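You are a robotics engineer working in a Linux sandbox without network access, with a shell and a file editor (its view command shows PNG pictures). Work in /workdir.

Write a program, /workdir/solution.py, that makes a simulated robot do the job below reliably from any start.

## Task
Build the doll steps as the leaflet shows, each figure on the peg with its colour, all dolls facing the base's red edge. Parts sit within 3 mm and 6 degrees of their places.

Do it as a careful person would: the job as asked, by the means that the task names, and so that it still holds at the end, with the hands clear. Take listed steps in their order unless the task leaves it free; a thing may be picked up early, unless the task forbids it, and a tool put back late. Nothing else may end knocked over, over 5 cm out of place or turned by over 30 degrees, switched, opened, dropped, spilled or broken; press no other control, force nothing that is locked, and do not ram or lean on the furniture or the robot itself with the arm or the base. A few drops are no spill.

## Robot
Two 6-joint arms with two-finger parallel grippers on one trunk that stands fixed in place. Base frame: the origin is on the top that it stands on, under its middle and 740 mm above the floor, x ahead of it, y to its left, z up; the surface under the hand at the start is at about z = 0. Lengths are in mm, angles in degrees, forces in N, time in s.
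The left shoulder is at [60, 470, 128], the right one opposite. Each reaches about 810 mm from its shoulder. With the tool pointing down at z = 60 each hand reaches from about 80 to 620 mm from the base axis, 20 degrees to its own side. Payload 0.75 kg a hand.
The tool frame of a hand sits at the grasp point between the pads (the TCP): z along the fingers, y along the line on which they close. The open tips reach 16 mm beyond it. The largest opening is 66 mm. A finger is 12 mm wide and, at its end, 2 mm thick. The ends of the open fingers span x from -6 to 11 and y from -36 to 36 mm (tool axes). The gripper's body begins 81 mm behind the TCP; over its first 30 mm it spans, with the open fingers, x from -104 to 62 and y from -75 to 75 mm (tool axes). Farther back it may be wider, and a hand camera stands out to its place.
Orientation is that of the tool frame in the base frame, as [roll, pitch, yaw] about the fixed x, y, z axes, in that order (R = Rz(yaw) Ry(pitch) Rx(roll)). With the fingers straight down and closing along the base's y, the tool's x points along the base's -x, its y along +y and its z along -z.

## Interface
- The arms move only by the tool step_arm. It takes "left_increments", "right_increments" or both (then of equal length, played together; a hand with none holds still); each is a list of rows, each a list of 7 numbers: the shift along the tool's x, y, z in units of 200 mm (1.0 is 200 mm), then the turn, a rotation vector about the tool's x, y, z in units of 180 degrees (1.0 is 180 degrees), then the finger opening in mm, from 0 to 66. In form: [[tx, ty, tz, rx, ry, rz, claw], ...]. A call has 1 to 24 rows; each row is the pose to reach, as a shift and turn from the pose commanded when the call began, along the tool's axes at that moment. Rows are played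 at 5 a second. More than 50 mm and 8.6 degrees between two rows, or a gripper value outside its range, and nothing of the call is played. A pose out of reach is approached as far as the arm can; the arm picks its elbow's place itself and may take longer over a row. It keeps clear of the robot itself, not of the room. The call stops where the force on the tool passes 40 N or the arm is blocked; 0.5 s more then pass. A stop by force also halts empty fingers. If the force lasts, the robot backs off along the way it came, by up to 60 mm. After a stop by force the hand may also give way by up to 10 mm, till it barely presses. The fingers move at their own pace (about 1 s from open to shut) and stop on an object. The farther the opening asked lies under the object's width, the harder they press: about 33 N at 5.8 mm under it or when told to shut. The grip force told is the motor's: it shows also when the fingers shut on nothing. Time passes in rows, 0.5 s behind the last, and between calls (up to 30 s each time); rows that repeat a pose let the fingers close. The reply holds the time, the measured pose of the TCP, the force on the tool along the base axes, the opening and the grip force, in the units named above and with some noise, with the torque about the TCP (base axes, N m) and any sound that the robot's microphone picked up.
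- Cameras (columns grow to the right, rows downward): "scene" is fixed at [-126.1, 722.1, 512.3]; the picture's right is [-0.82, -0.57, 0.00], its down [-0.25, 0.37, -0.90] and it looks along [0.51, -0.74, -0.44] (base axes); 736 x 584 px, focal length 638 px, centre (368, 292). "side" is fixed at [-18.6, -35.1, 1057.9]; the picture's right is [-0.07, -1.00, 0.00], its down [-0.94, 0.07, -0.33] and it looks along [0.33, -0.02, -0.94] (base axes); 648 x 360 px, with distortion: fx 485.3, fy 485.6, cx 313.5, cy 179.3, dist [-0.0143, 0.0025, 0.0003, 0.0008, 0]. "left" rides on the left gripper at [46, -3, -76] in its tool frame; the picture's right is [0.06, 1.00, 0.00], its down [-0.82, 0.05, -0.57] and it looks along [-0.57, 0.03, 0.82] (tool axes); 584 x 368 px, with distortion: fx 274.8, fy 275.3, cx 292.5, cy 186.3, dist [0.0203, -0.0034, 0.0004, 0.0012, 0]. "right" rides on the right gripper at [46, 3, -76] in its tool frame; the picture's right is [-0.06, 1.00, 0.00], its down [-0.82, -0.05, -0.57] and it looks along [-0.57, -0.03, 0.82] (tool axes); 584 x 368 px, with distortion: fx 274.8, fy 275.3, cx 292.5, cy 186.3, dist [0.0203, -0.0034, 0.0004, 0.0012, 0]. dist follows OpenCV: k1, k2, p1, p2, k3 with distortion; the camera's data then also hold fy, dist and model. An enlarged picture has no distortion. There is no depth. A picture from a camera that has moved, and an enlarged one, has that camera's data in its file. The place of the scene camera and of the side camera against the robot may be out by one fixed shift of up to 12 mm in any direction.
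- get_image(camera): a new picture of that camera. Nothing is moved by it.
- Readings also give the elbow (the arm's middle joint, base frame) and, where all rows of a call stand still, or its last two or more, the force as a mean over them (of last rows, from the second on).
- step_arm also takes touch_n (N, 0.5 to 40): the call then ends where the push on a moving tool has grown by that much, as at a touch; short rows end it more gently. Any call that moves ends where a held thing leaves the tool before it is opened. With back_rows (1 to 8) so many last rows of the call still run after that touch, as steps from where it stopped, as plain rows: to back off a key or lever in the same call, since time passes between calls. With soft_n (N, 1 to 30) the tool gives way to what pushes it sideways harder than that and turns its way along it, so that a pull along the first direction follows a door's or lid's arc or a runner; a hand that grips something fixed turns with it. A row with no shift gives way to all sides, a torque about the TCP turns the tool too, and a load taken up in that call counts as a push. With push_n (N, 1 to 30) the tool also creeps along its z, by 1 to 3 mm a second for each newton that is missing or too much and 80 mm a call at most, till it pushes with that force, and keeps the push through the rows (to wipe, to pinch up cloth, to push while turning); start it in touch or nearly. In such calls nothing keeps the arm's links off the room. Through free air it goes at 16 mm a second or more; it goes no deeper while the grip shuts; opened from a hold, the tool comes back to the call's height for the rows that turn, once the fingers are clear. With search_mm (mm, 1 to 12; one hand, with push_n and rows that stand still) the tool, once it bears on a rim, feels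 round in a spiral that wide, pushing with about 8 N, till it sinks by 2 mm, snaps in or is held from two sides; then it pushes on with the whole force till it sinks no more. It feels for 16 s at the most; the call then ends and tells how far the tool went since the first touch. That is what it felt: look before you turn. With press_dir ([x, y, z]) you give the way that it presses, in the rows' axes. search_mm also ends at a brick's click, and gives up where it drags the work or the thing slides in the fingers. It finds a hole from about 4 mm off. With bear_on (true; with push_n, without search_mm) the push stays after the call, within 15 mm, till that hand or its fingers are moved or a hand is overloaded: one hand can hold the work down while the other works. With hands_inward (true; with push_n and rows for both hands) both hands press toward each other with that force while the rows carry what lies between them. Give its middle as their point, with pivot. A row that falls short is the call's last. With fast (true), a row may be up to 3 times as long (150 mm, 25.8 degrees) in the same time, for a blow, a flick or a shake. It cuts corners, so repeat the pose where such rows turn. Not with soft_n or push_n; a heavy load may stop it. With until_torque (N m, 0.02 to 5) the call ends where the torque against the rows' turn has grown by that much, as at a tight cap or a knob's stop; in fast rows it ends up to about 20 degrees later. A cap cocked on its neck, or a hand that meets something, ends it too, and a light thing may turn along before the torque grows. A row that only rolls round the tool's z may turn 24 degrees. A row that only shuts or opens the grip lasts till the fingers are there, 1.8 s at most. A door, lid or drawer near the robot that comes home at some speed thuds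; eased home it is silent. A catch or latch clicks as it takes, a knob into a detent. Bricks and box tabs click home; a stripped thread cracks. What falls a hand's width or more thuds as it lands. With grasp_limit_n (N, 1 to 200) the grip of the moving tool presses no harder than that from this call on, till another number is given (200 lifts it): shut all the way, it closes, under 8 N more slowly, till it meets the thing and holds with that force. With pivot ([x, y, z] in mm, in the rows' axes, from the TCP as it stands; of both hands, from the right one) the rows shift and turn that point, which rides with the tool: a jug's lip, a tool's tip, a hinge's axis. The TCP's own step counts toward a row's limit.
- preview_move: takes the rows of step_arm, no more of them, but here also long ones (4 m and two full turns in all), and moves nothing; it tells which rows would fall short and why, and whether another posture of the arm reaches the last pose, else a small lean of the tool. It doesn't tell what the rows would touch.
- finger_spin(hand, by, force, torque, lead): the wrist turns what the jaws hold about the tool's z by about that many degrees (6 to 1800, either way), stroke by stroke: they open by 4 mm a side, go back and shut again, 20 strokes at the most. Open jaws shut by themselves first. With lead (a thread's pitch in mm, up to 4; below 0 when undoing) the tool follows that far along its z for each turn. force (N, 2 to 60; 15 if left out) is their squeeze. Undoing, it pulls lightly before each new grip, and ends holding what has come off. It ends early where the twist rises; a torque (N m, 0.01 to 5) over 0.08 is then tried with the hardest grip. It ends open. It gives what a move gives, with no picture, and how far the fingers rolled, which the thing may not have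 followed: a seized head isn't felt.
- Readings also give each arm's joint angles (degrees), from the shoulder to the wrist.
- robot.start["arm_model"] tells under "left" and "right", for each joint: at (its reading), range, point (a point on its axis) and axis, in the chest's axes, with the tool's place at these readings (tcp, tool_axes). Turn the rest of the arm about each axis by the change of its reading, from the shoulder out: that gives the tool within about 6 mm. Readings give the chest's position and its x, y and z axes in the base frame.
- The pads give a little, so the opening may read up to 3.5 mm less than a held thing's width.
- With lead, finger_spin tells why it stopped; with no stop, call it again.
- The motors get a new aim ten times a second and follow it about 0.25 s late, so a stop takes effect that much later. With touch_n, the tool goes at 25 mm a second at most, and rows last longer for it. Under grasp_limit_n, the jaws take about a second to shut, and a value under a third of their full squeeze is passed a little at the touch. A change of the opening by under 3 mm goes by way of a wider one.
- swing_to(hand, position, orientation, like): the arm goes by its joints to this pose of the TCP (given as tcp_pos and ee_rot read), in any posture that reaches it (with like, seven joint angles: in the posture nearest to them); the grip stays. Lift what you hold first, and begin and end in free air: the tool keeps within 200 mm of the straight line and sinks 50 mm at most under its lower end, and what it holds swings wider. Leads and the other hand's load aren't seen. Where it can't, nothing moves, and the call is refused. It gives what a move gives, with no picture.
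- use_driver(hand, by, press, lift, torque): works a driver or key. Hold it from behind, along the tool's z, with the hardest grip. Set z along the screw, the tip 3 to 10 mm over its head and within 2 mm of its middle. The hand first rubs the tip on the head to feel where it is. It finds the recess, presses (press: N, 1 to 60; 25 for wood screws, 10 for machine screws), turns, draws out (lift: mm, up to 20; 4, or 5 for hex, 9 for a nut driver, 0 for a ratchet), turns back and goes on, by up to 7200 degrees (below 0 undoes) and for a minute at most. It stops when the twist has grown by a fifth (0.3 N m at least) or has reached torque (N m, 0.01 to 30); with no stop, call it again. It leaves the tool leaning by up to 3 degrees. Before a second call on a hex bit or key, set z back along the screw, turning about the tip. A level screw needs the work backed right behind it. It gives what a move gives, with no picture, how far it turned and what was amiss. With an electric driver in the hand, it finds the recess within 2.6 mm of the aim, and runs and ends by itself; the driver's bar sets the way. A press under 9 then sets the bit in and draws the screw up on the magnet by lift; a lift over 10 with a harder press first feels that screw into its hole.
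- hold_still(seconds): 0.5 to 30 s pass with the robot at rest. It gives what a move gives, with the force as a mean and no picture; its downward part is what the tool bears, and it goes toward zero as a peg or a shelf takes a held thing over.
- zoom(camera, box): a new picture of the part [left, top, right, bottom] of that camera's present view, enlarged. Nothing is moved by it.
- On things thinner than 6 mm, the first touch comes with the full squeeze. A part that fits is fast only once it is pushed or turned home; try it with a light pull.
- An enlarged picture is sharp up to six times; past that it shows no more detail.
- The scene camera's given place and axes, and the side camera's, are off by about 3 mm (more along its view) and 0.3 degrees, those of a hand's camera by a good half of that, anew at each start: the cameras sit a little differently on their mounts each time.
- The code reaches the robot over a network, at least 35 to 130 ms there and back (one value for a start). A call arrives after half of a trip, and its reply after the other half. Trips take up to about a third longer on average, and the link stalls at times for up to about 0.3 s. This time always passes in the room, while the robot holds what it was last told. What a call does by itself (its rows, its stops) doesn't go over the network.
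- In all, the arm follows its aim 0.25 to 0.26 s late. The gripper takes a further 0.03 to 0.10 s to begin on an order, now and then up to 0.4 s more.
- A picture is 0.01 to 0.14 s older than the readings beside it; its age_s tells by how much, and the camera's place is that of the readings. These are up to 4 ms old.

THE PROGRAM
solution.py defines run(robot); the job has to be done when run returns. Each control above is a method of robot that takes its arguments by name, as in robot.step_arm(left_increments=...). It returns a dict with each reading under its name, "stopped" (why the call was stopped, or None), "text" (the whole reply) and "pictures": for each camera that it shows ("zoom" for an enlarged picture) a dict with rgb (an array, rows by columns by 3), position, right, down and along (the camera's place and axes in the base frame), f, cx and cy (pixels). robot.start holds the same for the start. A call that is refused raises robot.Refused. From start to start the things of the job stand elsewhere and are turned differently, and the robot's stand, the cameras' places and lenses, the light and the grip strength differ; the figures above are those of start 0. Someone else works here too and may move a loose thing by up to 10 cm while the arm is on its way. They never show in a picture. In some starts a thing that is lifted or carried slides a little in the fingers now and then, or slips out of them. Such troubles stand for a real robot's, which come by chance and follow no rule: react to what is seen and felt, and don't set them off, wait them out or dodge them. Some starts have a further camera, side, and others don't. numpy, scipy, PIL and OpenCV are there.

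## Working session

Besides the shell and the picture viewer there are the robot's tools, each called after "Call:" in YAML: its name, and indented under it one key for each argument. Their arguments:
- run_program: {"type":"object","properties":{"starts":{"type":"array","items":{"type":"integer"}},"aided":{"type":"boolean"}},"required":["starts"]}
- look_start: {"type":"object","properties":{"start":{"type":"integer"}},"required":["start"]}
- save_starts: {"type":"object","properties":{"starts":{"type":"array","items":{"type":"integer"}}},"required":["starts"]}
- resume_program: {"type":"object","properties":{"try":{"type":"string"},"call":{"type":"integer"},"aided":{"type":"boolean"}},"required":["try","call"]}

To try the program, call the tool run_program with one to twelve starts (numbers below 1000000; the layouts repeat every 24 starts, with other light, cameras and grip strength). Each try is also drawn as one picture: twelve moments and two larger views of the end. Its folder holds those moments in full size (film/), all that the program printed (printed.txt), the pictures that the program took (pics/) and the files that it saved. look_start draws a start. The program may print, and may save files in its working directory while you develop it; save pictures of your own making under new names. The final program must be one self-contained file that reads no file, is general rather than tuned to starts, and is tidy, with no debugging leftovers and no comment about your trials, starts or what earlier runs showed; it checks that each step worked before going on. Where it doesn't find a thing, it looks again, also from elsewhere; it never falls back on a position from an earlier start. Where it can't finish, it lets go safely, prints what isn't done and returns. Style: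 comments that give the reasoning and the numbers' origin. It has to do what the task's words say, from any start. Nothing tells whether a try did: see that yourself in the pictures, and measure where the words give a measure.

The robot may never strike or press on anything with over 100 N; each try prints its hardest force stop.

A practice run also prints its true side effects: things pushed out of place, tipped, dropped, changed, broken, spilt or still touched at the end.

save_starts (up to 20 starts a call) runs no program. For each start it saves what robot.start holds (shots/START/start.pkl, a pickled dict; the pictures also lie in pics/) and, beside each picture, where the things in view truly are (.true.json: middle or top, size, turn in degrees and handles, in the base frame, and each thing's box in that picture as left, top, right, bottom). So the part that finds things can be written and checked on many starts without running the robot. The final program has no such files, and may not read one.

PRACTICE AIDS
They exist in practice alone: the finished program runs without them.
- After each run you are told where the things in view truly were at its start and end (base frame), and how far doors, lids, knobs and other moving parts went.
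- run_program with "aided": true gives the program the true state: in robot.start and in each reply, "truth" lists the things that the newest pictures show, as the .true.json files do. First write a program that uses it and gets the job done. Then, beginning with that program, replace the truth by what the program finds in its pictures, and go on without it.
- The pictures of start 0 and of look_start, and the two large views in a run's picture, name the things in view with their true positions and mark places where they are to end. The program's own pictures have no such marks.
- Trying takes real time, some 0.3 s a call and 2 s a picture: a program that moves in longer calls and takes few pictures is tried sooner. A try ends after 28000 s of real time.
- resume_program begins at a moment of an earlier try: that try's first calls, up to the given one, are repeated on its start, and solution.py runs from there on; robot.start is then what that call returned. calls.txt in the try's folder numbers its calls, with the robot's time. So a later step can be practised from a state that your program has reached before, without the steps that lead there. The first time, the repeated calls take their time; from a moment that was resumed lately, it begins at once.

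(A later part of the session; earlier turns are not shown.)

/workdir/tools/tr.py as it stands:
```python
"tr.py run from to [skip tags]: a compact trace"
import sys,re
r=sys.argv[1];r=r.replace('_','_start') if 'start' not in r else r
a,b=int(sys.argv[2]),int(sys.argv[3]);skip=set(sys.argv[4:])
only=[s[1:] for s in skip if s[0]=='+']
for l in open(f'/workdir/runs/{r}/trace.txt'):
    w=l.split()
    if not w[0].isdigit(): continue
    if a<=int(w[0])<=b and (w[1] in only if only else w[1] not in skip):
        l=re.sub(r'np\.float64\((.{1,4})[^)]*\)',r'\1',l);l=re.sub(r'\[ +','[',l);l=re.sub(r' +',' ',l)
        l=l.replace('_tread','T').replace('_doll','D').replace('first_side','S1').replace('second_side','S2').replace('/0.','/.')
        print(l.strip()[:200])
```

View /workdir/view/a.png

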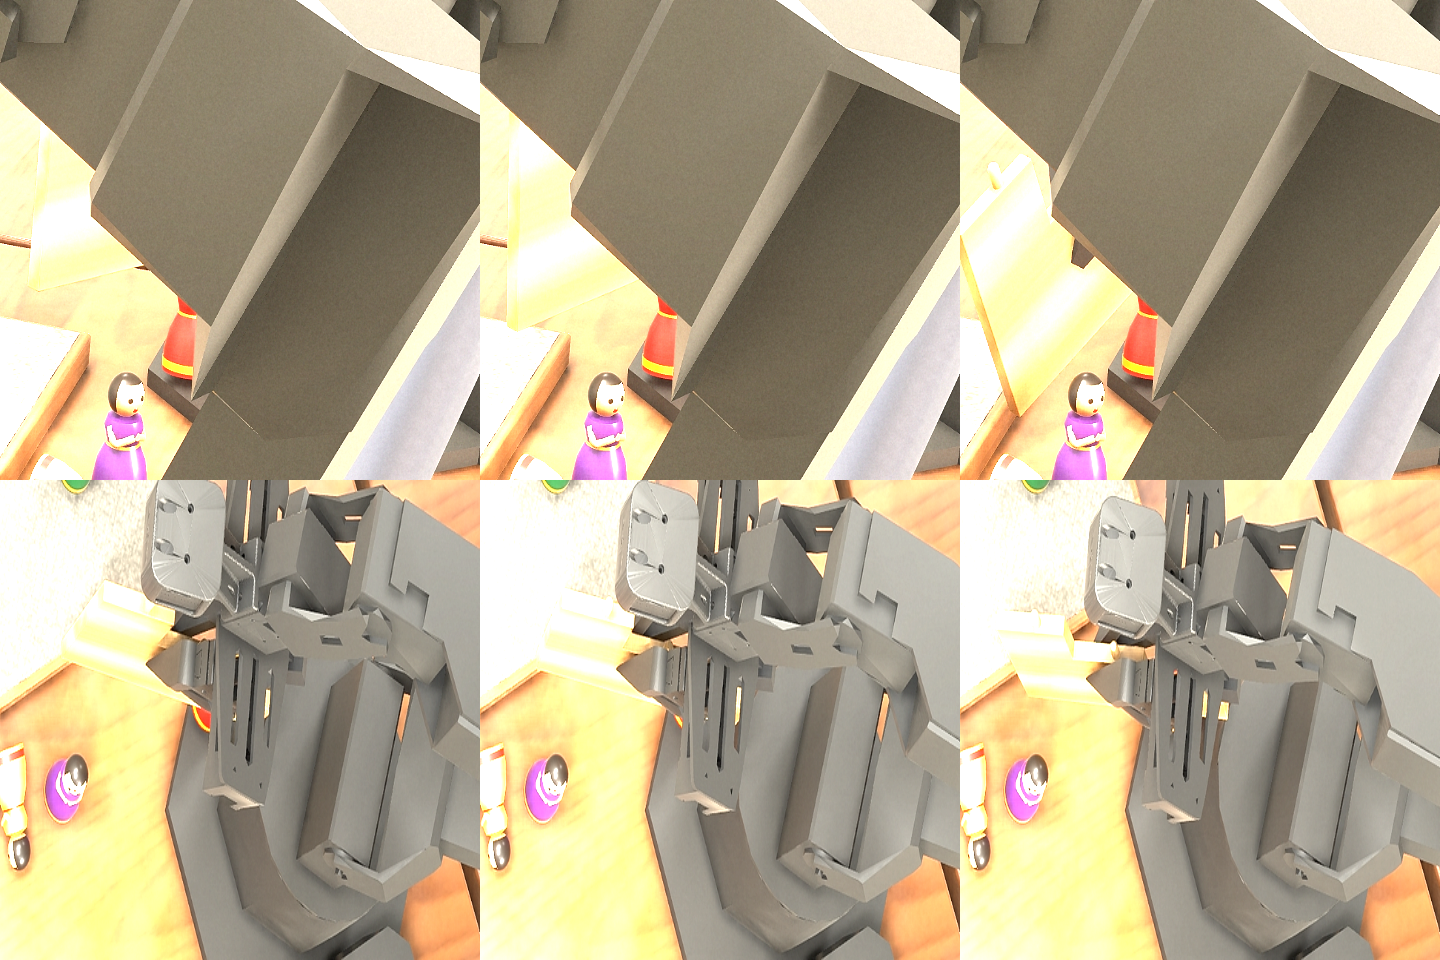

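```bash
cd /workdir; python3 tools/tr.py 021_44 1905 2200 line settle 2>&1 | cut -c1-230 | head -70; echo; sed -n 150,172p runs/021_start44/trace.txt | cut -c1-200
```

```text
1914 SHORT right [3.44 -1.05 -0.01 2.36 1.03 0.49] [22.29 -43.81 157.02 22.61 50.35 -48.79] time: 796.3 | left_tcp_pos: [282.2, 428.1, 271.0] | left_ee_rot: [-178.7, 4.3, -179.1] | left_contact_force:
1916 TROUBLE second side the right arm fell short of its aim
1926 aside second side [432.45 -242.34 18. ] -88.25 1.00
1939 face left -90 [62, 170, 1.0]
1955 SHORT left [0.57 1.97 -2.87 2.34 2.48 -2.72] [-51.39 64.5 29.84 -53.7 40.8 62.99] time: 811.7 | left_tcp_pos: [439.9, -174.2, 92.3] | left_ee_rot: [-178.6, 63.7, 94.2] | left_contact_force: [-5.1
1975 face right -75 [0, 260, 1.0]
1984 fit #160 r 0.53 tray:196/.87 S2:127/.06
1984 fit #161 r 0.51 tray:213/.81 S2:130/.06
1985 fit #162 r 0.54 tray:196/.88 S2:128/.05
1986 face right -75 [0, 290, 0.83]
1993 fit #163 r 0.64 tray:316/.66
1996 face right 0 [30, 350, 0.91]
2005 fit #164 r 0.61 tray:230/.53 base:74/.92
2012 found second side [379.43 -284.39 31.36] 2.05 0.82 [378.27 -283.92 30.12] 97.04
2013 face right 105 [30, 320, 1.0]
2026 fit #165 r 0.90 tray:180/.93 S1:30/.80 yellowT:9/.44 redT:19/.84 base:128/.95 S2:106/.95
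2027 take second side right [-12.5 -40. 17.5 -69.28 69.28 -69.28] 3.00
2037 fit #166 r 0.88 tray:160/.86 base:57/1.00 S2:126/.92
2044 fit #167 r 0.80 tray:177/.75 S2:172/.92
2044 at grasp [-0.17 0.23 0.05 -0.04 0.31 -0.01]
2048 width 35.30
2055 fit #168 r 0.80 tray:53/.53 base:25/.96 S2:134/.94
2091 TROUBLE second side no room for the right arm
2098 aside second side [368.92 -227.47 38.42] -80.28 -0.15
2117 face right -75 [45, 260, 1.0]
2125 fit #169 r 0.90 tray:157/.89 S2:141/.98
2126 take second side right [-12.5 -40. 17.5 -69.28 69.28 -69.28] 3.00
2135 fit #170 r 0.88 tray:159/.85 base:54/1.00 S2:124/.94
2145 fit #171 r 0.80 tray:174/.76 S2:175/.92
2145 at grasp [-0.6 -1.04 0.43 -0.07 0.36 -0.18]
2150 width 35.10
2158 fit #172 r 0.79 tray:47/.43 base:30/1.00 S2:135/.93
2188 TROUBLE second side no room for the right arm
2195 aside second side [371.4 -223.48 37.57] -81.96 -0.13

 576 fit #61 l 0.93 tray:14/0.93 green_tread:110/1.00 base:103/0.97
 582 SHORT left [-0.03  1.52  0.16  0.17 -0.63  2.52] [-63.58  19.14 103.8   31.17  47.44 -85.2 ] time: 214.6 | left_tcp_pos: [329.0, 99.7, 49.7] | left_ee_rot: [-176.9, 26.1, -177.1] | left_contact_f
 582 line left [ 0.11 -1.42  0.65] [-0.14 -0.12  0.16  0.43 -0.5   2.38] [ 3.3 -3.9 -0.4]
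 584 fit #62 l 0.79 red_tread:122/0.98 arch:21/0.00 base:101/0.80
 590 line left [-0.54 -1.49  0.58] [-0.25 -0.14  0.16  0.35 -0.4   2.27] [-0.5  4.4  0.7]
 592 fit #63 l 0.65 tray:7/1.00 green_tread:19/1.00 yellow_tread:48/0.83 arch:113/0.32 base:100/0.90
 599 SHORT left [-0.04  0.18  0.67  0.38 -0.33  2.68] [ -73.24   26.76   90.94   22.25   73.07 -126.03] time: 218.9 | left_tcp_pos: [251.3, 85.7, 46.0] | left_ee_rot: [-178.1, 23.1, -135.4] | left_con
 599 line left [ 0.63 -1.66  1.26] [-0.15 -0.05 -0.16  0.37 -0.14  2.54] [0.  5.8 0.6]
 601 fit #64 l 0.88 tray:55/0.98 green_tread:45/0.84 yellow_tread:17/1.00 red_tread:27/1.00 arch:24/0.58 base:102/0.93
 607 SHORT left [ 0.03  0.2   0.9   0.5  -0.38  2.74] [ -75.09   33.84   78.43   14.33   85.07 -143.18] time: 221.1 | left_tcp_pos: [220.0, 60.4, 45.4] | left_ee_rot: [-179.8, 22.2, -115.3] | left_con
 607 line left [ 1.03 -0.19  0.35] [-0.08 -0.06  0.07  0.45 -0.17  2.6 ] [-0.4  6.1  2.4]
 609 fit #65 l 0.69 tray:44/0.98 green_tread:44/0.34 red_tread:49/0.73 arch:23/0.00 base:104/0.90
 615 line left [-2.77 -2.62  0.12] [-0.47 -0.02 -0.1   0.06 -0.31  2.12] [  1.9 -10.4  -0.2]
 616 fit #66 l 0.67 tray:13/0.92 yellow_tread:27/0.81 red_tread:34/0.79 arch:50/0.00 base:102/0.94
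 616 short (np.float64(1.603492263905397), np.float64(1.3893423337390438))
 620 veto left [ -74.96   35.57   71.92   10.03   90.65 -154.37] [ -76.79   39.33   57.41    9.99  102.22 -152.58] left hand would fall short: row 3, 4, 5, 6, 7 (row 3: the arm would meet the other ar
 620 TROUBLE base the left arm is not allowed there
 626 veto left [ -74.96   35.57   71.92   10.03   90.65 -154.37] [ -76.85   39.18   57.54    9.9   102.29 -152.84] left hand would fall short: row 3, 4, 5, 6, 7 (row 3: the arm would meet the other ar
 628 face right 90 [30, 260, np.float64(0.75)]
 628 detour right 22 3
 637 widened 0.57 0.77
 637 fit #67 r 0.77 tray:78/0.51 green_tread:85/0.79 yellow_tread:30/0.57 red_tread:51/0.90 arch:51/0.63 base:242/0.90
 637 face right 90 [30, 260, np.float64(0.75)]
```

```bash
cd /workdir; echo "== 62"; n=$(grep -n "take green tread" runs/021_start62/trace.txt | head -1 | cut -d: -f1); sed -n "$n,\$p" runs/021_start62/trace.txt | cut -c1-200; echo "== 50"; n=$(grep -n "TROUBLE" runs/021_start50/trace.txt | head -1 | cut -d: -f1); sed -n "$((n-18)),$((n+16))p" runs/021_start50/trace.txt | cut -c1-200
```

```text
== 62
 608 take green tread left [  0.     0.    13.    -1.23 159.86   6.98] 0.50
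 611 detour left 22 3
 617 fit #67 l 0.94 tray:123/0.85 first_side:9/0.89 second_side:51/0.92 green_tread:491/0.97 red_tread:205/0.97 arch:46/0.74 base:145/1.00
 618 line left [-0.37  0.08 -0.53] [-0.15 -0.12  0.26  0.22 -0.42 -0.45] [-3.7  1.9  0.2]
 618 settle 0 [-0.3   0.06] -0.50
 620 line left [-0.83 -0.63 -0.74] [-0.14 -0.12  0.41 -0.28 -0.57  0.68] [-0.8 -0.2  2. ]
 622 fit #68 l 0.93 tray:61/0.75 second_side:24/0.88 green_tread:618/0.98 red_tread:65/0.98 arch:60/0.72 base:53/1.00
 622 settle 0 [ 0.81 -1.11] -0.70
 624 settle 1 [-2.03  1.13] -1.00
 625 settle 2 [-0.56  0.22] -0.50
 625 at grasp [ 0.38 -0.62  0.35 -0.27 -0.24 -0.47]
 630 width 51.60
 633 line left [ 0.05  0.34 -0.65] [ 0.05  0.17 -0.12  0.08  0.19 -0.07] [ 0.4  0.3 -4.1]
 635 fit #69 l 0.96 tray:101/0.89 second_side:46/0.83 green_tread:606/0.98 red_tread:206/0.99 arch:13/0.77 base:101/0.99
 645 SHORT left [ 35.65 -22.25  19.8  -24.73   5.04  82.11] [-36.55  12.54  79.79  -6.26  78.55  30.58] time: 277.4 | left_tcp_pos: [412.6, 182.1, 199.7] | left_ee_rot: [-179.2, 11.0, 113.7] | left_co
 645 TROUBLE green tread the left arm stopped in row 10 (left hand): the held thing left the tool; the commanded pose is now the measured one
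 648 face left -165 [0, 260, np.float64(1.0)]
 653 fit #70 l 0.54 tray:111/0.72 first_side:79/0.89 second_side:39/0.97 yellow_tread:50/0.98 red_tread:182/0.98 base:149/0.94 green_tread:423/0.02
 654 fit #71 l 0.55 tray:110/0.71 first_side:80/0.89 second_side:39/1.00 yellow_tread:50/0.98 red_tread:183/0.98 base:148/0.94 green_tread:420/0.03
 654 fit #72 l 0.54 tray:110/0.70 first_side:80/0.88 second_side:39/0.97 yellow_tread:50/0.98 red_tread:184/0.98 base:147/0.94 green_tread:422/0.02
 655 face left -150 [15, 230, np.float64(0.8333333333333334)]
 659 fit #73 l 0.90 tray:160/0.79 first_side:70/0.87 yellow_tread:38/1.00 red_tread:261/0.98 arch:16/0.81 base:129/0.93
 660 face left -45 [45, 230, np.float64(0.8333333333333334)]
 666 fit #74 l 0.77 tray:153/0.70 first_side:11/0.91 second_side:32/0.91 arch:57/0.65 base:76/1.00
 667 found green tread [374.68 281.85  35.  ] 1.14 0.90 [372.12 282.94  33.91] 15.49
 667 face left 0 [0, 260, np.float64(1.0)]
 672 fit #75 l 0.92 tray:115/0.80 red_tread:87/1.00 arch:112/0.93 base:30/1.00 green_tread:495/0.95
 672 check green tread [-99.91 325.31 -40.67  13.77  -8.81 -56.81] 0.00
 675 TROUBLE green tread no hand reaches the green tread
 680 face left 0 [0, 260, np.float64(1.0)]
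 683 fit #76 l 0.94 tray:113/0.84 red_tread:95/1.00 arch:113/0.95 base:31/1.00 green_tread:489/0.96
 683 check green tread [-99.83 325.34 -40.68  13.78  -8.8  -56.77] 0.00
 686 TROUBLE green tread no hand reaches the green tread
== 50
2295 line right [0.59 0.13 1.55] [ 0.24 -0.03  0.05 -0.38  0.55  0.62] [0.2 0.  6.5]
2299 line right [-0.17  0.11  0.28] [-0.05 -0.2   0.05  0.08 -0.15 -0.02] [ 2.4 -0.1 -1.7]
2300 fit #216 r 0.82 pink_doll:74/0.93
2300 check pink doll [ 321.69 -404.9   -74.55    0.07    0.22  -97.81] 1.50
2303 take pink doll right [   0.      0.     50.   -113.44  113.44   25.15] 0.00
2311 fit #217 r 0.79 pink_doll:51/0.94
2314 line right [-0.44  0.75 -0.7 ] [ 0.01  0.06  0.01  0.39  0.02 -0.55] [ 0.6 -0.5  2.3]
2314 settle 0 [-0.39  0.75] -0.70
2316 line right [-0.56  0.38 -0.84] [-0.08  0.07  0.04  0.47 -0.04 -0.53] [-0.4  0.5  2. ]
2317 fit #218 r 0.85 pink_doll:61/0.98
2317 settle 0 [-0.37  0.02] -0.80
2317 at grasp [ 0.71 -0.3   0.58 -0.12  0.29 -0.06]
2320 width 19.00
2324 line right [0.36 0.03 0.25] [ 0.09  0.01 -0.02 -0.24 -0.    0.44] [ 0.6 -0.1 -3.4]
2325 fit #219 r 0.79 pink_doll:48/0.96
2327 fit #220 r 0.79 pink_doll:95/0.87
2327 facing pink doll -1.45 10.45 0.50
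2332 SHORT right [-45.58 -26.09  21.11 -10.97   9.62  27.43] [14.19 -9.22 96.12 -9.27 72.34 31.61] time: 1017.6 | left_tcp_pos: [273.4, 428.7, 268.5] | left_ee_rot: [-178.8, 2.4, -177.0] | left_contac
2333 TROUBLE pink doll the right arm stopped in row 13 (right hand): the held thing left the tool; the commanded pose is now the measured one
2337 face right -15 [0, 140, np.float64(1.0)]
2341 fit #221 r 0.54 tray:54/0.98 pink_doll:34/0.00
2341 fit #222 r 0.55 tray:54/0.98 pink_doll:33/0.00
2342 fit #223 r 0.54 tray:54/0.98 pink_doll:34/0.00
2344 face right 0 [30, 230, np.float64(0.9166666666666666)]
2349 fit #224 r 0.88 tray:131/0.95
2353 face right -120 [30, 230, np.float64(0.9166666666666666)]
2360 fit #225 r 0.81 tray:102/0.89
2361 found pink doll [ 526.64 -311.72   28.41] 0.00 0
2361 face left -60 [45, 420, np.float64(1.0)]
2368 fit #226 l 0.65 tray:98/0.71
2369 found pink doll [ 387.87 -424.45   11.83] -0.61 0
2371 face right 120 [30, 230, np.float64(0.9166666666666666)]
2384 fit #227 r 0.86 tray:206/0.88 first_side:13/0.85 second_side:29/0.93 green_tread:89/0.71 yellow_tread:25/0.96 red_tread:21/0.90 arch:62/0.92 base:107/0.93
2385 found pink doll [ 491.87 -523.83   24.  ] -0.59 0
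2397 fit #228 l 0.80 tray:383/0.79 first_side:26/0.96 green_tread:24/0.88 yellow_tread:85/0.80 red_tread:79/0.90 arch:79/0.81 base:72/0.78
```

```bash
cd /workdir; wc -l src/*; cat tools/build.py; cat src/a_math.py src/b_shape.py
```

```text
      0 src/__pycache__
      1 src/_doc.txt
    100 src/a_math.py
    197 src/b_shape.py
    222 src/c_arm.py
    230 src/d_sight.py
    118 src/e_parts.py
    141 src/f_eyes.py
    208 src/f_find.py
    256 src/g_bench.py
    223 src/i_hands.py
    232 src/j_search.py
    270 src/k_plan.py
    310 src/l_job.py
   2508 total
"build.py [dev]: joins src/*.py into solution.py"
import sys,glob,re,ast
dev='dev' in sys.argv
DOC=open('/workdir/src/_doc.txt').read()
out=[]
for f in sorted(glob.glob('/workdir/src/[a-z]_*.py')):
    s=open(f).read()
    s=re.sub(r'^from [a-z]_\w+ import \*\n','',s,flags=re.M)
    if not dev:
        drop=set()
        for n in ast.walk(ast.parse(s)):
            if isinstance(n,ast.Expr) and 'TRACE' in (getattr(n.value,'id',None),getattr(getattr(n.value,'func',None),'id',None)):
                drop|=set(range(n.lineno-1,n.end_lineno))
        s=''.join(l for i,l in enumerate(s.splitlines(True)) if i not in drop and not l.startswith('import sys; TRACE'))
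    out.append(s.strip('\n')+'\n')
s='\n\n'.join(out)
if dev: s="import sys\nsys.path[:0]=['/workdir/tools','/workdir/src']\nimport dev\n"+s+"\nrun=dev.wrap_run(run)\n"
else:
    s=DOC+s
    assert 'TRACE' not in s
compile(s,'solution.py','exec')
open('/workdir/solution.py','w').write(s)
print(len(s.splitlines()),'lines; long:',sum(len(l)>120 for l in s.splitlines()))
from collections import namedtuple
from contextlib import suppress
from copy import copy
from functools import cache, cached_property
from itertools import product

import cv2
import numpy as np
from scipy.linalg import block_diag
from scipy.ndimage import (distance_transform_edt, gaussian_filter, gaussian_filter1d, map_coordinates,
                           minimum_filter)
from scipy.optimize import least_squares
from scipy.spatial.distance import cdist
from scipy.spatial.transform import Rotation

cv2.setNumThreads(1)
import sys; TRACE = lambda *a: sys.modules["dev"].trace(*a) if "dev" in sys.modules else None

# --------------------------------------------------------------------------------------
# Poses: 4 x 4 matrices, lengths in mm, angles in radians (DEG converts).
# --------------------------------------------------------------------------------------
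DEG = np.pi / 180


def rot_x(a):
    c, s = np.cos(a), np.sin(a)
    return np.array([[1.0, 0, 0], [0, c, -s], [0, s, c]])


def rot_y(a):
    c, s = np.cos(a), np.sin(a)
    return np.array([[c, 0, s], [0, 1.0, 0], [-s, 0, c]])


def rot_z(a):
    c, s = np.cos(a), np.sin(a)
    return np.array([[c, -s, 0], [s, c, 0], [0, 0, 1.0]])


def pose(R=None, p=(0, 0, 0)):
    T = np.eye(4)
    if R is not None:
        T[:3, :3] = R
    T[:3, 3] = p
    return T


def shift(x=0.0, y=0.0, z=0.0):
    return pose(None, (x, y, z))


def flat(x, y, z, yaw):
    """The pose of something that stands level."""
    return pose(rot_z(yaw), (x, y, z))


def inv(T):
    return pose(T[:3, :3].T, -T[:3, :3].T @ T[:3, 3])


def apply(T, points):
    return np.asarray(points, float) @ T[:3, :3].T + T[:3, 3]


def small(x):
    """Six numbers (shift, rotation vector) as a pose."""
    return pose(cv2.Rodrigues(np.array(x[3:6], float))[0], x[:3])


def six(T):
    """The inverse of small()."""
    return np.r_[T[:3, 3], Rotation.from_matrix(T[:3, :3]).as_rotvec()]


def between(A, B, share):
    """The pose at that share of the straight way from A to B."""
    return A @ small(six(inv(A) @ B) * share)


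def gap(A, B):
    """How far two poses lie apart, as (mm, degrees)."""
    x = six(inv(A) @ B)
    return np.linalg.norm(x[:3]), np.linalg.norm(x[3:]) / DEG


def yaw_of(T):
    return np.arctan2(T[1, 0] - T[0, 1], T[0, 0] + T[1, 1])


def wrap(a):
    return (a + np.pi) % (2 * np.pi) - np.pi


def unit(v):
    return v / (np.linalg.norm(v, axis=-1, keepdims=True) + 1e-12)


def spread(mm, degrees):
    """Six standard deviations, for shifts along and turns about x, y and z."""
    return np.r_[np.broadcast_to(mm, 3), np.broadcast_to(degrees, 3) * DEG].astype(float)
from a_math import *

# --------------------------------------------------------------------------------------
# Shapes: unions of boxes and upright cone sections. One model serves to predict the edges
# that a camera sees, to tell what hides what, and to keep the hands clear.
# --------------------------------------------------------------------------------------
(NOTHING, WOOD, PALE, FELT, RED, GREEN, YELLOW, ORANGE, WHITE, PINK, BLUE, PURPLE, BLACK, GREY,
 SKIN, BROWN, PEG, HEAD, HOLE, LEAF) = range(20)


class Shape:
    def __init__(self):
        self.boxes, self.cones = [], []

    def box(self, paint, xs, ys, zs, frame=np.eye(4)):
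        ends = np.array([xs, ys, zs], float)
        self.boxes.append((paint, frame @ shift(*ends.mean(1)), abs(ends[:, 1] - ends[:, 0]) / 2))
        return self

    def lathe(self, x, y, profile):
        """A turned solid. Each (z, radius, paint) begins a section that ends at the next."""
        for (z0, r0, paint), (z1, r1, _) in zip(profile, profile[1:]):
            if z1 > z0:
                self.cones.append((paint, x, y, z0, z1, r0, r1))
        return self

    def disc(self, paint, x, y, z0, z1, radius):
        return self.lathe(x, y, [(z0, radius, paint), (z1, radius, paint)])

    def done(self, vague=(0, 0)):
        """Tabulates the solids, and points 1 mm apart along all their edges.

        Between the vague heights, the real edges are not like the model's.
        """
        self.vague = vague
        self.paint = np.array([b[0] for b in self.boxes] + [c[0] for c in self.cones], int)
        self.R = np.array([b[1][:3, :3] for b in self.boxes]).reshape(-1, 3, 3)
        self.middle = np.array([b[1][:3, 3] for b in self.boxes]).reshape(-1, 3)
        self.half = np.array([b[2] for b in self.boxes]).reshape(-1, 3)
        self.cone = np.array([c[1:] for c in self.cones], float).reshape(-1, 6).T
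        points, along = [], []
        for _, T, half in self.boxes:
            for axis in range(3):
                n = int(2 * half[axis] + 0.63)
                for a, b in ((1, 1), (1, -1), (-1, 1), (-1, -1)):
                    p = np.tile(np.roll([0, a, b], axis) * half, (n, 1))
                    p[:, axis] = ((np.arange(n) + 0.5) / n * 2 - 1) * half[axis]
                    points.append(apply(T, p))
                    along.append(np.tile(T[:3, axis], (n, 1)))
        rims = {(x, y, z, r) for _, x, y, z0, z1, r0, r1 in self.cones for z, r in ((z0, r0), (z1, r1))}
        for x, y, z, r in sorted(rims):
            a = np.linspace(0, 2 * np.pi, int(6.3 * r + 0.63), endpoint=False)
            points.append(np.c_[x + r * np.cos(a), y + r * np.sin(a), np.full(len(a), z)])
            along.append(np.c_[-np.sin(a), np.cos(a), 0 * a])
        self.points, self.along = np.vstack(points), np.vstack(along)
        self.lo, self.hi = self.points.min(0), self.points.max(0)
        self.centre, self.radius = (self.lo + self.hi) / 2, np.linalg.norm(self.hi - self.lo) / 2
        return self

    @cached_property
    def skin(self):
        """Random points on the surface, with their paints and normals, as seen from all round."""
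        rng, found = np.random.default_rng(0), []
        for eye in self.centre + 2000 * unit(rng.normal(size=(40, 3))):
            rays = unit(rng.uniform(self.lo, self.hi, (150, 3)) - eye)
            t, paint, normal = self.cast(eye, rays)
            found.append(np.c_[eye + t[:, None] * rays, paint, normal][np.isfinite(t)])
        found = rng.permutation(np.vstack(found))
        return found[:, :3], found[:, 3].astype(int), found[:, 4:]

    @cached_property
    def balls(self):
        """The surface as small balls (x, y, z, radius), close enough that no doll fits between."""
        points = np.vstack([self.points, self.skin[0]])
        points = points[np.unique(np.floor(points / (11 if self.radius < 50 else 17)), axis=0, return_index=True)[1]]
        return np.c_[points, np.zeros(len(points))]

    def edges(self, eye):
        """Edge points and their directions, with the cones' outlines as seen from the eye."""
        x, y, z0, z1, r0, r1 = self.cone
        points, along = [self.points], [self.along]
        slope = (r1 - r0) / (z1 - z0)
        cosine = (r0 + slope * (eye[2] - z0)) / (np.hypot(eye[0] - x, eye[1] - y) + 1e-9)
        length = np.hypot(z1 - z0, r1 - r0)
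        for i in np.flatnonzero((abs(cosine) < 1) & (length > 0.9)):
            n = int(length[i] + 0.63)
            t = (np.arange(n)[:, None] + 0.5) / n
            for sign in (1, -1):
                a = np.arctan2(eye[1] - y[i], eye[0] - x[i]) + sign * np.arccos(cosine[i])
                p = np.array([x[i] + r0[i] * np.cos(a), y[i] + r0[i] * np.sin(a), z0[i]])
                q = np.array([x[i] + r1[i] * np.cos(a), y[i] + r1[i] * np.sin(a), z1[i]])
                points.append(p + t * (q - p))
                along.append(np.tile((q - p) / length[i], (n, 1)))
        return np.vstack(points), np.vstack(along)

    def cast(self, eye, rays):
        """Where rays from the eye first hit: distance (inf if not), paint, surface normal."""
        hits, rows = [], np.arange(len(rays))
        with np.errstate(divide="ignore", invalid="ignore"):
            if self.boxes:
                o = np.einsum("mji,mj->im", self.R, eye - self.middle)
                d = [rays @ self.R[:, :, k].T + 1e-12 for k in range(3)]
                enter = [(-np.sign(d[k]) * self.half[:, k] - o[k]) / d[k] for k in range(3)]
                leave = [enter[k] + 2 * self.half[:, k] / abs(d[k]) for k in range(3)]
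                t = np.maximum(np.maximum(enter[0], enter[1]), enter[2])
                hits.append(np.where((t > 0) & (t <= np.minimum(np.minimum(leave[0], leave[1]), leave[2])),
                                     t, np.inf))
            if self.cones:
                x, y, z0, z1, r0, r1 = self.cone
                slope = (r1 - r0) / (z1 - z0)
                ox, oy, radius = eye[0] - x, eye[1] - y, r0 + slope * (eye[2] - z0)
                dx, dy, dz = rays[:, :1], rays[:, 1:2], rays[:, 2:] + 1e-12
                a = dx * dx + dy * dy - (slope * dz) ** 2
                b = ox * dx + oy * dy - radius * slope * dz
                wall = (-b - np.sqrt(b * b - a * (ox * ox + oy * oy - radius * radius))) / a
                z = eye[2] + wall * dz
                wall = np.where((z >= z0) & (z <= z1) & (wall > 0), wall, np.inf)
                lid = (np.where(dz < 0, z1, z0) - eye[2]) / dz
                inside = (ox + lid * dx) ** 2 + (oy + lid * dy) ** 2 <= np.where(dz < 0, r1, r0) ** 2
                lid = np.where(inside & (lid > 0), lid, np.inf)
                hits.append(np.minimum(wall, lid))
        hits = np.hstack(hits)
        first = hits.argmin(1)
        t = hits[rows, first]
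        normal = np.zeros((len(rays), 3))
        i = np.flatnonzero(np.isfinite(t) & (first < len(self.boxes)))
        if len(i):
            normal[i] = self.R[first[i], :, np.argmax([e[i, first[i]] for e in enter], 0)]
        i = np.flatnonzero(np.isfinite(t) & (first >= len(self.boxes)))
        if len(i):
            c = first[i] - len(self.boxes)
            out = unit(eye[:2] + t[i, None] * rays[i, :2] - np.c_[x[c], y[c]])
            normal[i] = np.where((lid[i, c] < wall[i, c])[:, None], [0, 0, 1.0], unit(np.c_[out, -slope[c]]))
        normal *= -np.sign(np.sum(normal * rays, 1, keepdims=True))
        return t, np.where(np.isfinite(t), self.paint[first], NOTHING), normal

    def distance(self, points):
        """The distance of each point from the shape, below zero inside it."""
        parts = []
        if self.boxes:
            offset = np.einsum("mji,mj->im", self.R, self.middle)
            d = [abs(points @ self.R[:, :, k].T - offset[k]) - self.half[:, k] for k in range(3)]
            parts.append(np.sqrt(sum(np.maximum(e, 0) ** 2 for e in d))
                         + np.minimum(np.maximum(np.maximum(d[0], d[1]), d[2]), 0))
        if self.cones:
            x, y, z0, z1, r0, r1 = self.cone
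            z = points[:, 2:]
            radius = r0 + (r1 - r0) * np.clip((z - z0) / (z1 - z0), 0, 1)
            dr = np.hypot(points[:, :1] - x, points[:, 1:2] - y) - radius
            dz = np.maximum(z0 - z, z - z1)
            parts.append(np.hypot(np.maximum(dr, 0), np.maximum(dz, 0)) + np.minimum(np.maximum(dr, dz), 0))
        return np.hstack(parts).min(1)


class Body:
    """A shape that rides on its parent; local is its pose in the parent's frame."""

    def __init__(self, name, shape, local, parent=None):
        self.name, self.shape, self.local, self.parent = name, shape, local, parent

    @property
    def T(self):
        return self.local if self.parent is None else self.parent.T @ self.local

    def put(self, T, parent):
        self.local, self.parent = inv(parent.T) @ T, parent

    def rides_on(self, other):
        return self is other or (self.parent is not None and self.parent.rides_on(other))

    def doubt(self, frame, mm, degrees):
        """The square root of a pose covariance, from spreads along and about the frame's axes."""
        T = inv(self.T) @ frame
        R = T[:3, :3]
        return np.block([[R, np.cross(T[:3, 3], R.T).T], [np.zeros((3, 3)), R]]) * spread(mm, degrees)

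    def level_doubt(self, mm, degrees, sink=0.0, lean=0.0):
        """doubt() for a thing that may have slid and turned on what it rests on."""
        return self.doubt(shift(*apply(self.T, self.shape.centre)), (mm, mm, sink), (lean, lean, degrees))


def cast(bodies, eye, rays):
    """Shape.cast over many bodies, with unit rays in the base frame."""
    t, paint, normal = np.full(len(rays), np.inf), np.zeros(len(rays), int), np.zeros((len(rays), 3))
    for body in bodies:
        T = body.T
        R = T[:3, :3]
        o, d = R.T @ (eye - T[:3, 3]), rays @ R + 1e-12
        a, b = (body.shape.lo - 0.5 - o) / d, (body.shape.hi + 0.5 - o) / d
        enter, leave = np.minimum(a, b).max(1), np.maximum(a, b).min(1)
        i = np.flatnonzero((enter < leave) & (leave > 0) & (enter < t))
        if len(i):
            ti, pi, ni = body.shape.cast(o, d[i])
            nearer = ti < t[i]
            i = i[nearer]
            t[i], paint[i], normal[i] = ti[nearer], pi[nearer], ni[nearer] @ R.T
    return t, paint, normalwc: src/__pycache__: Is a directory
```

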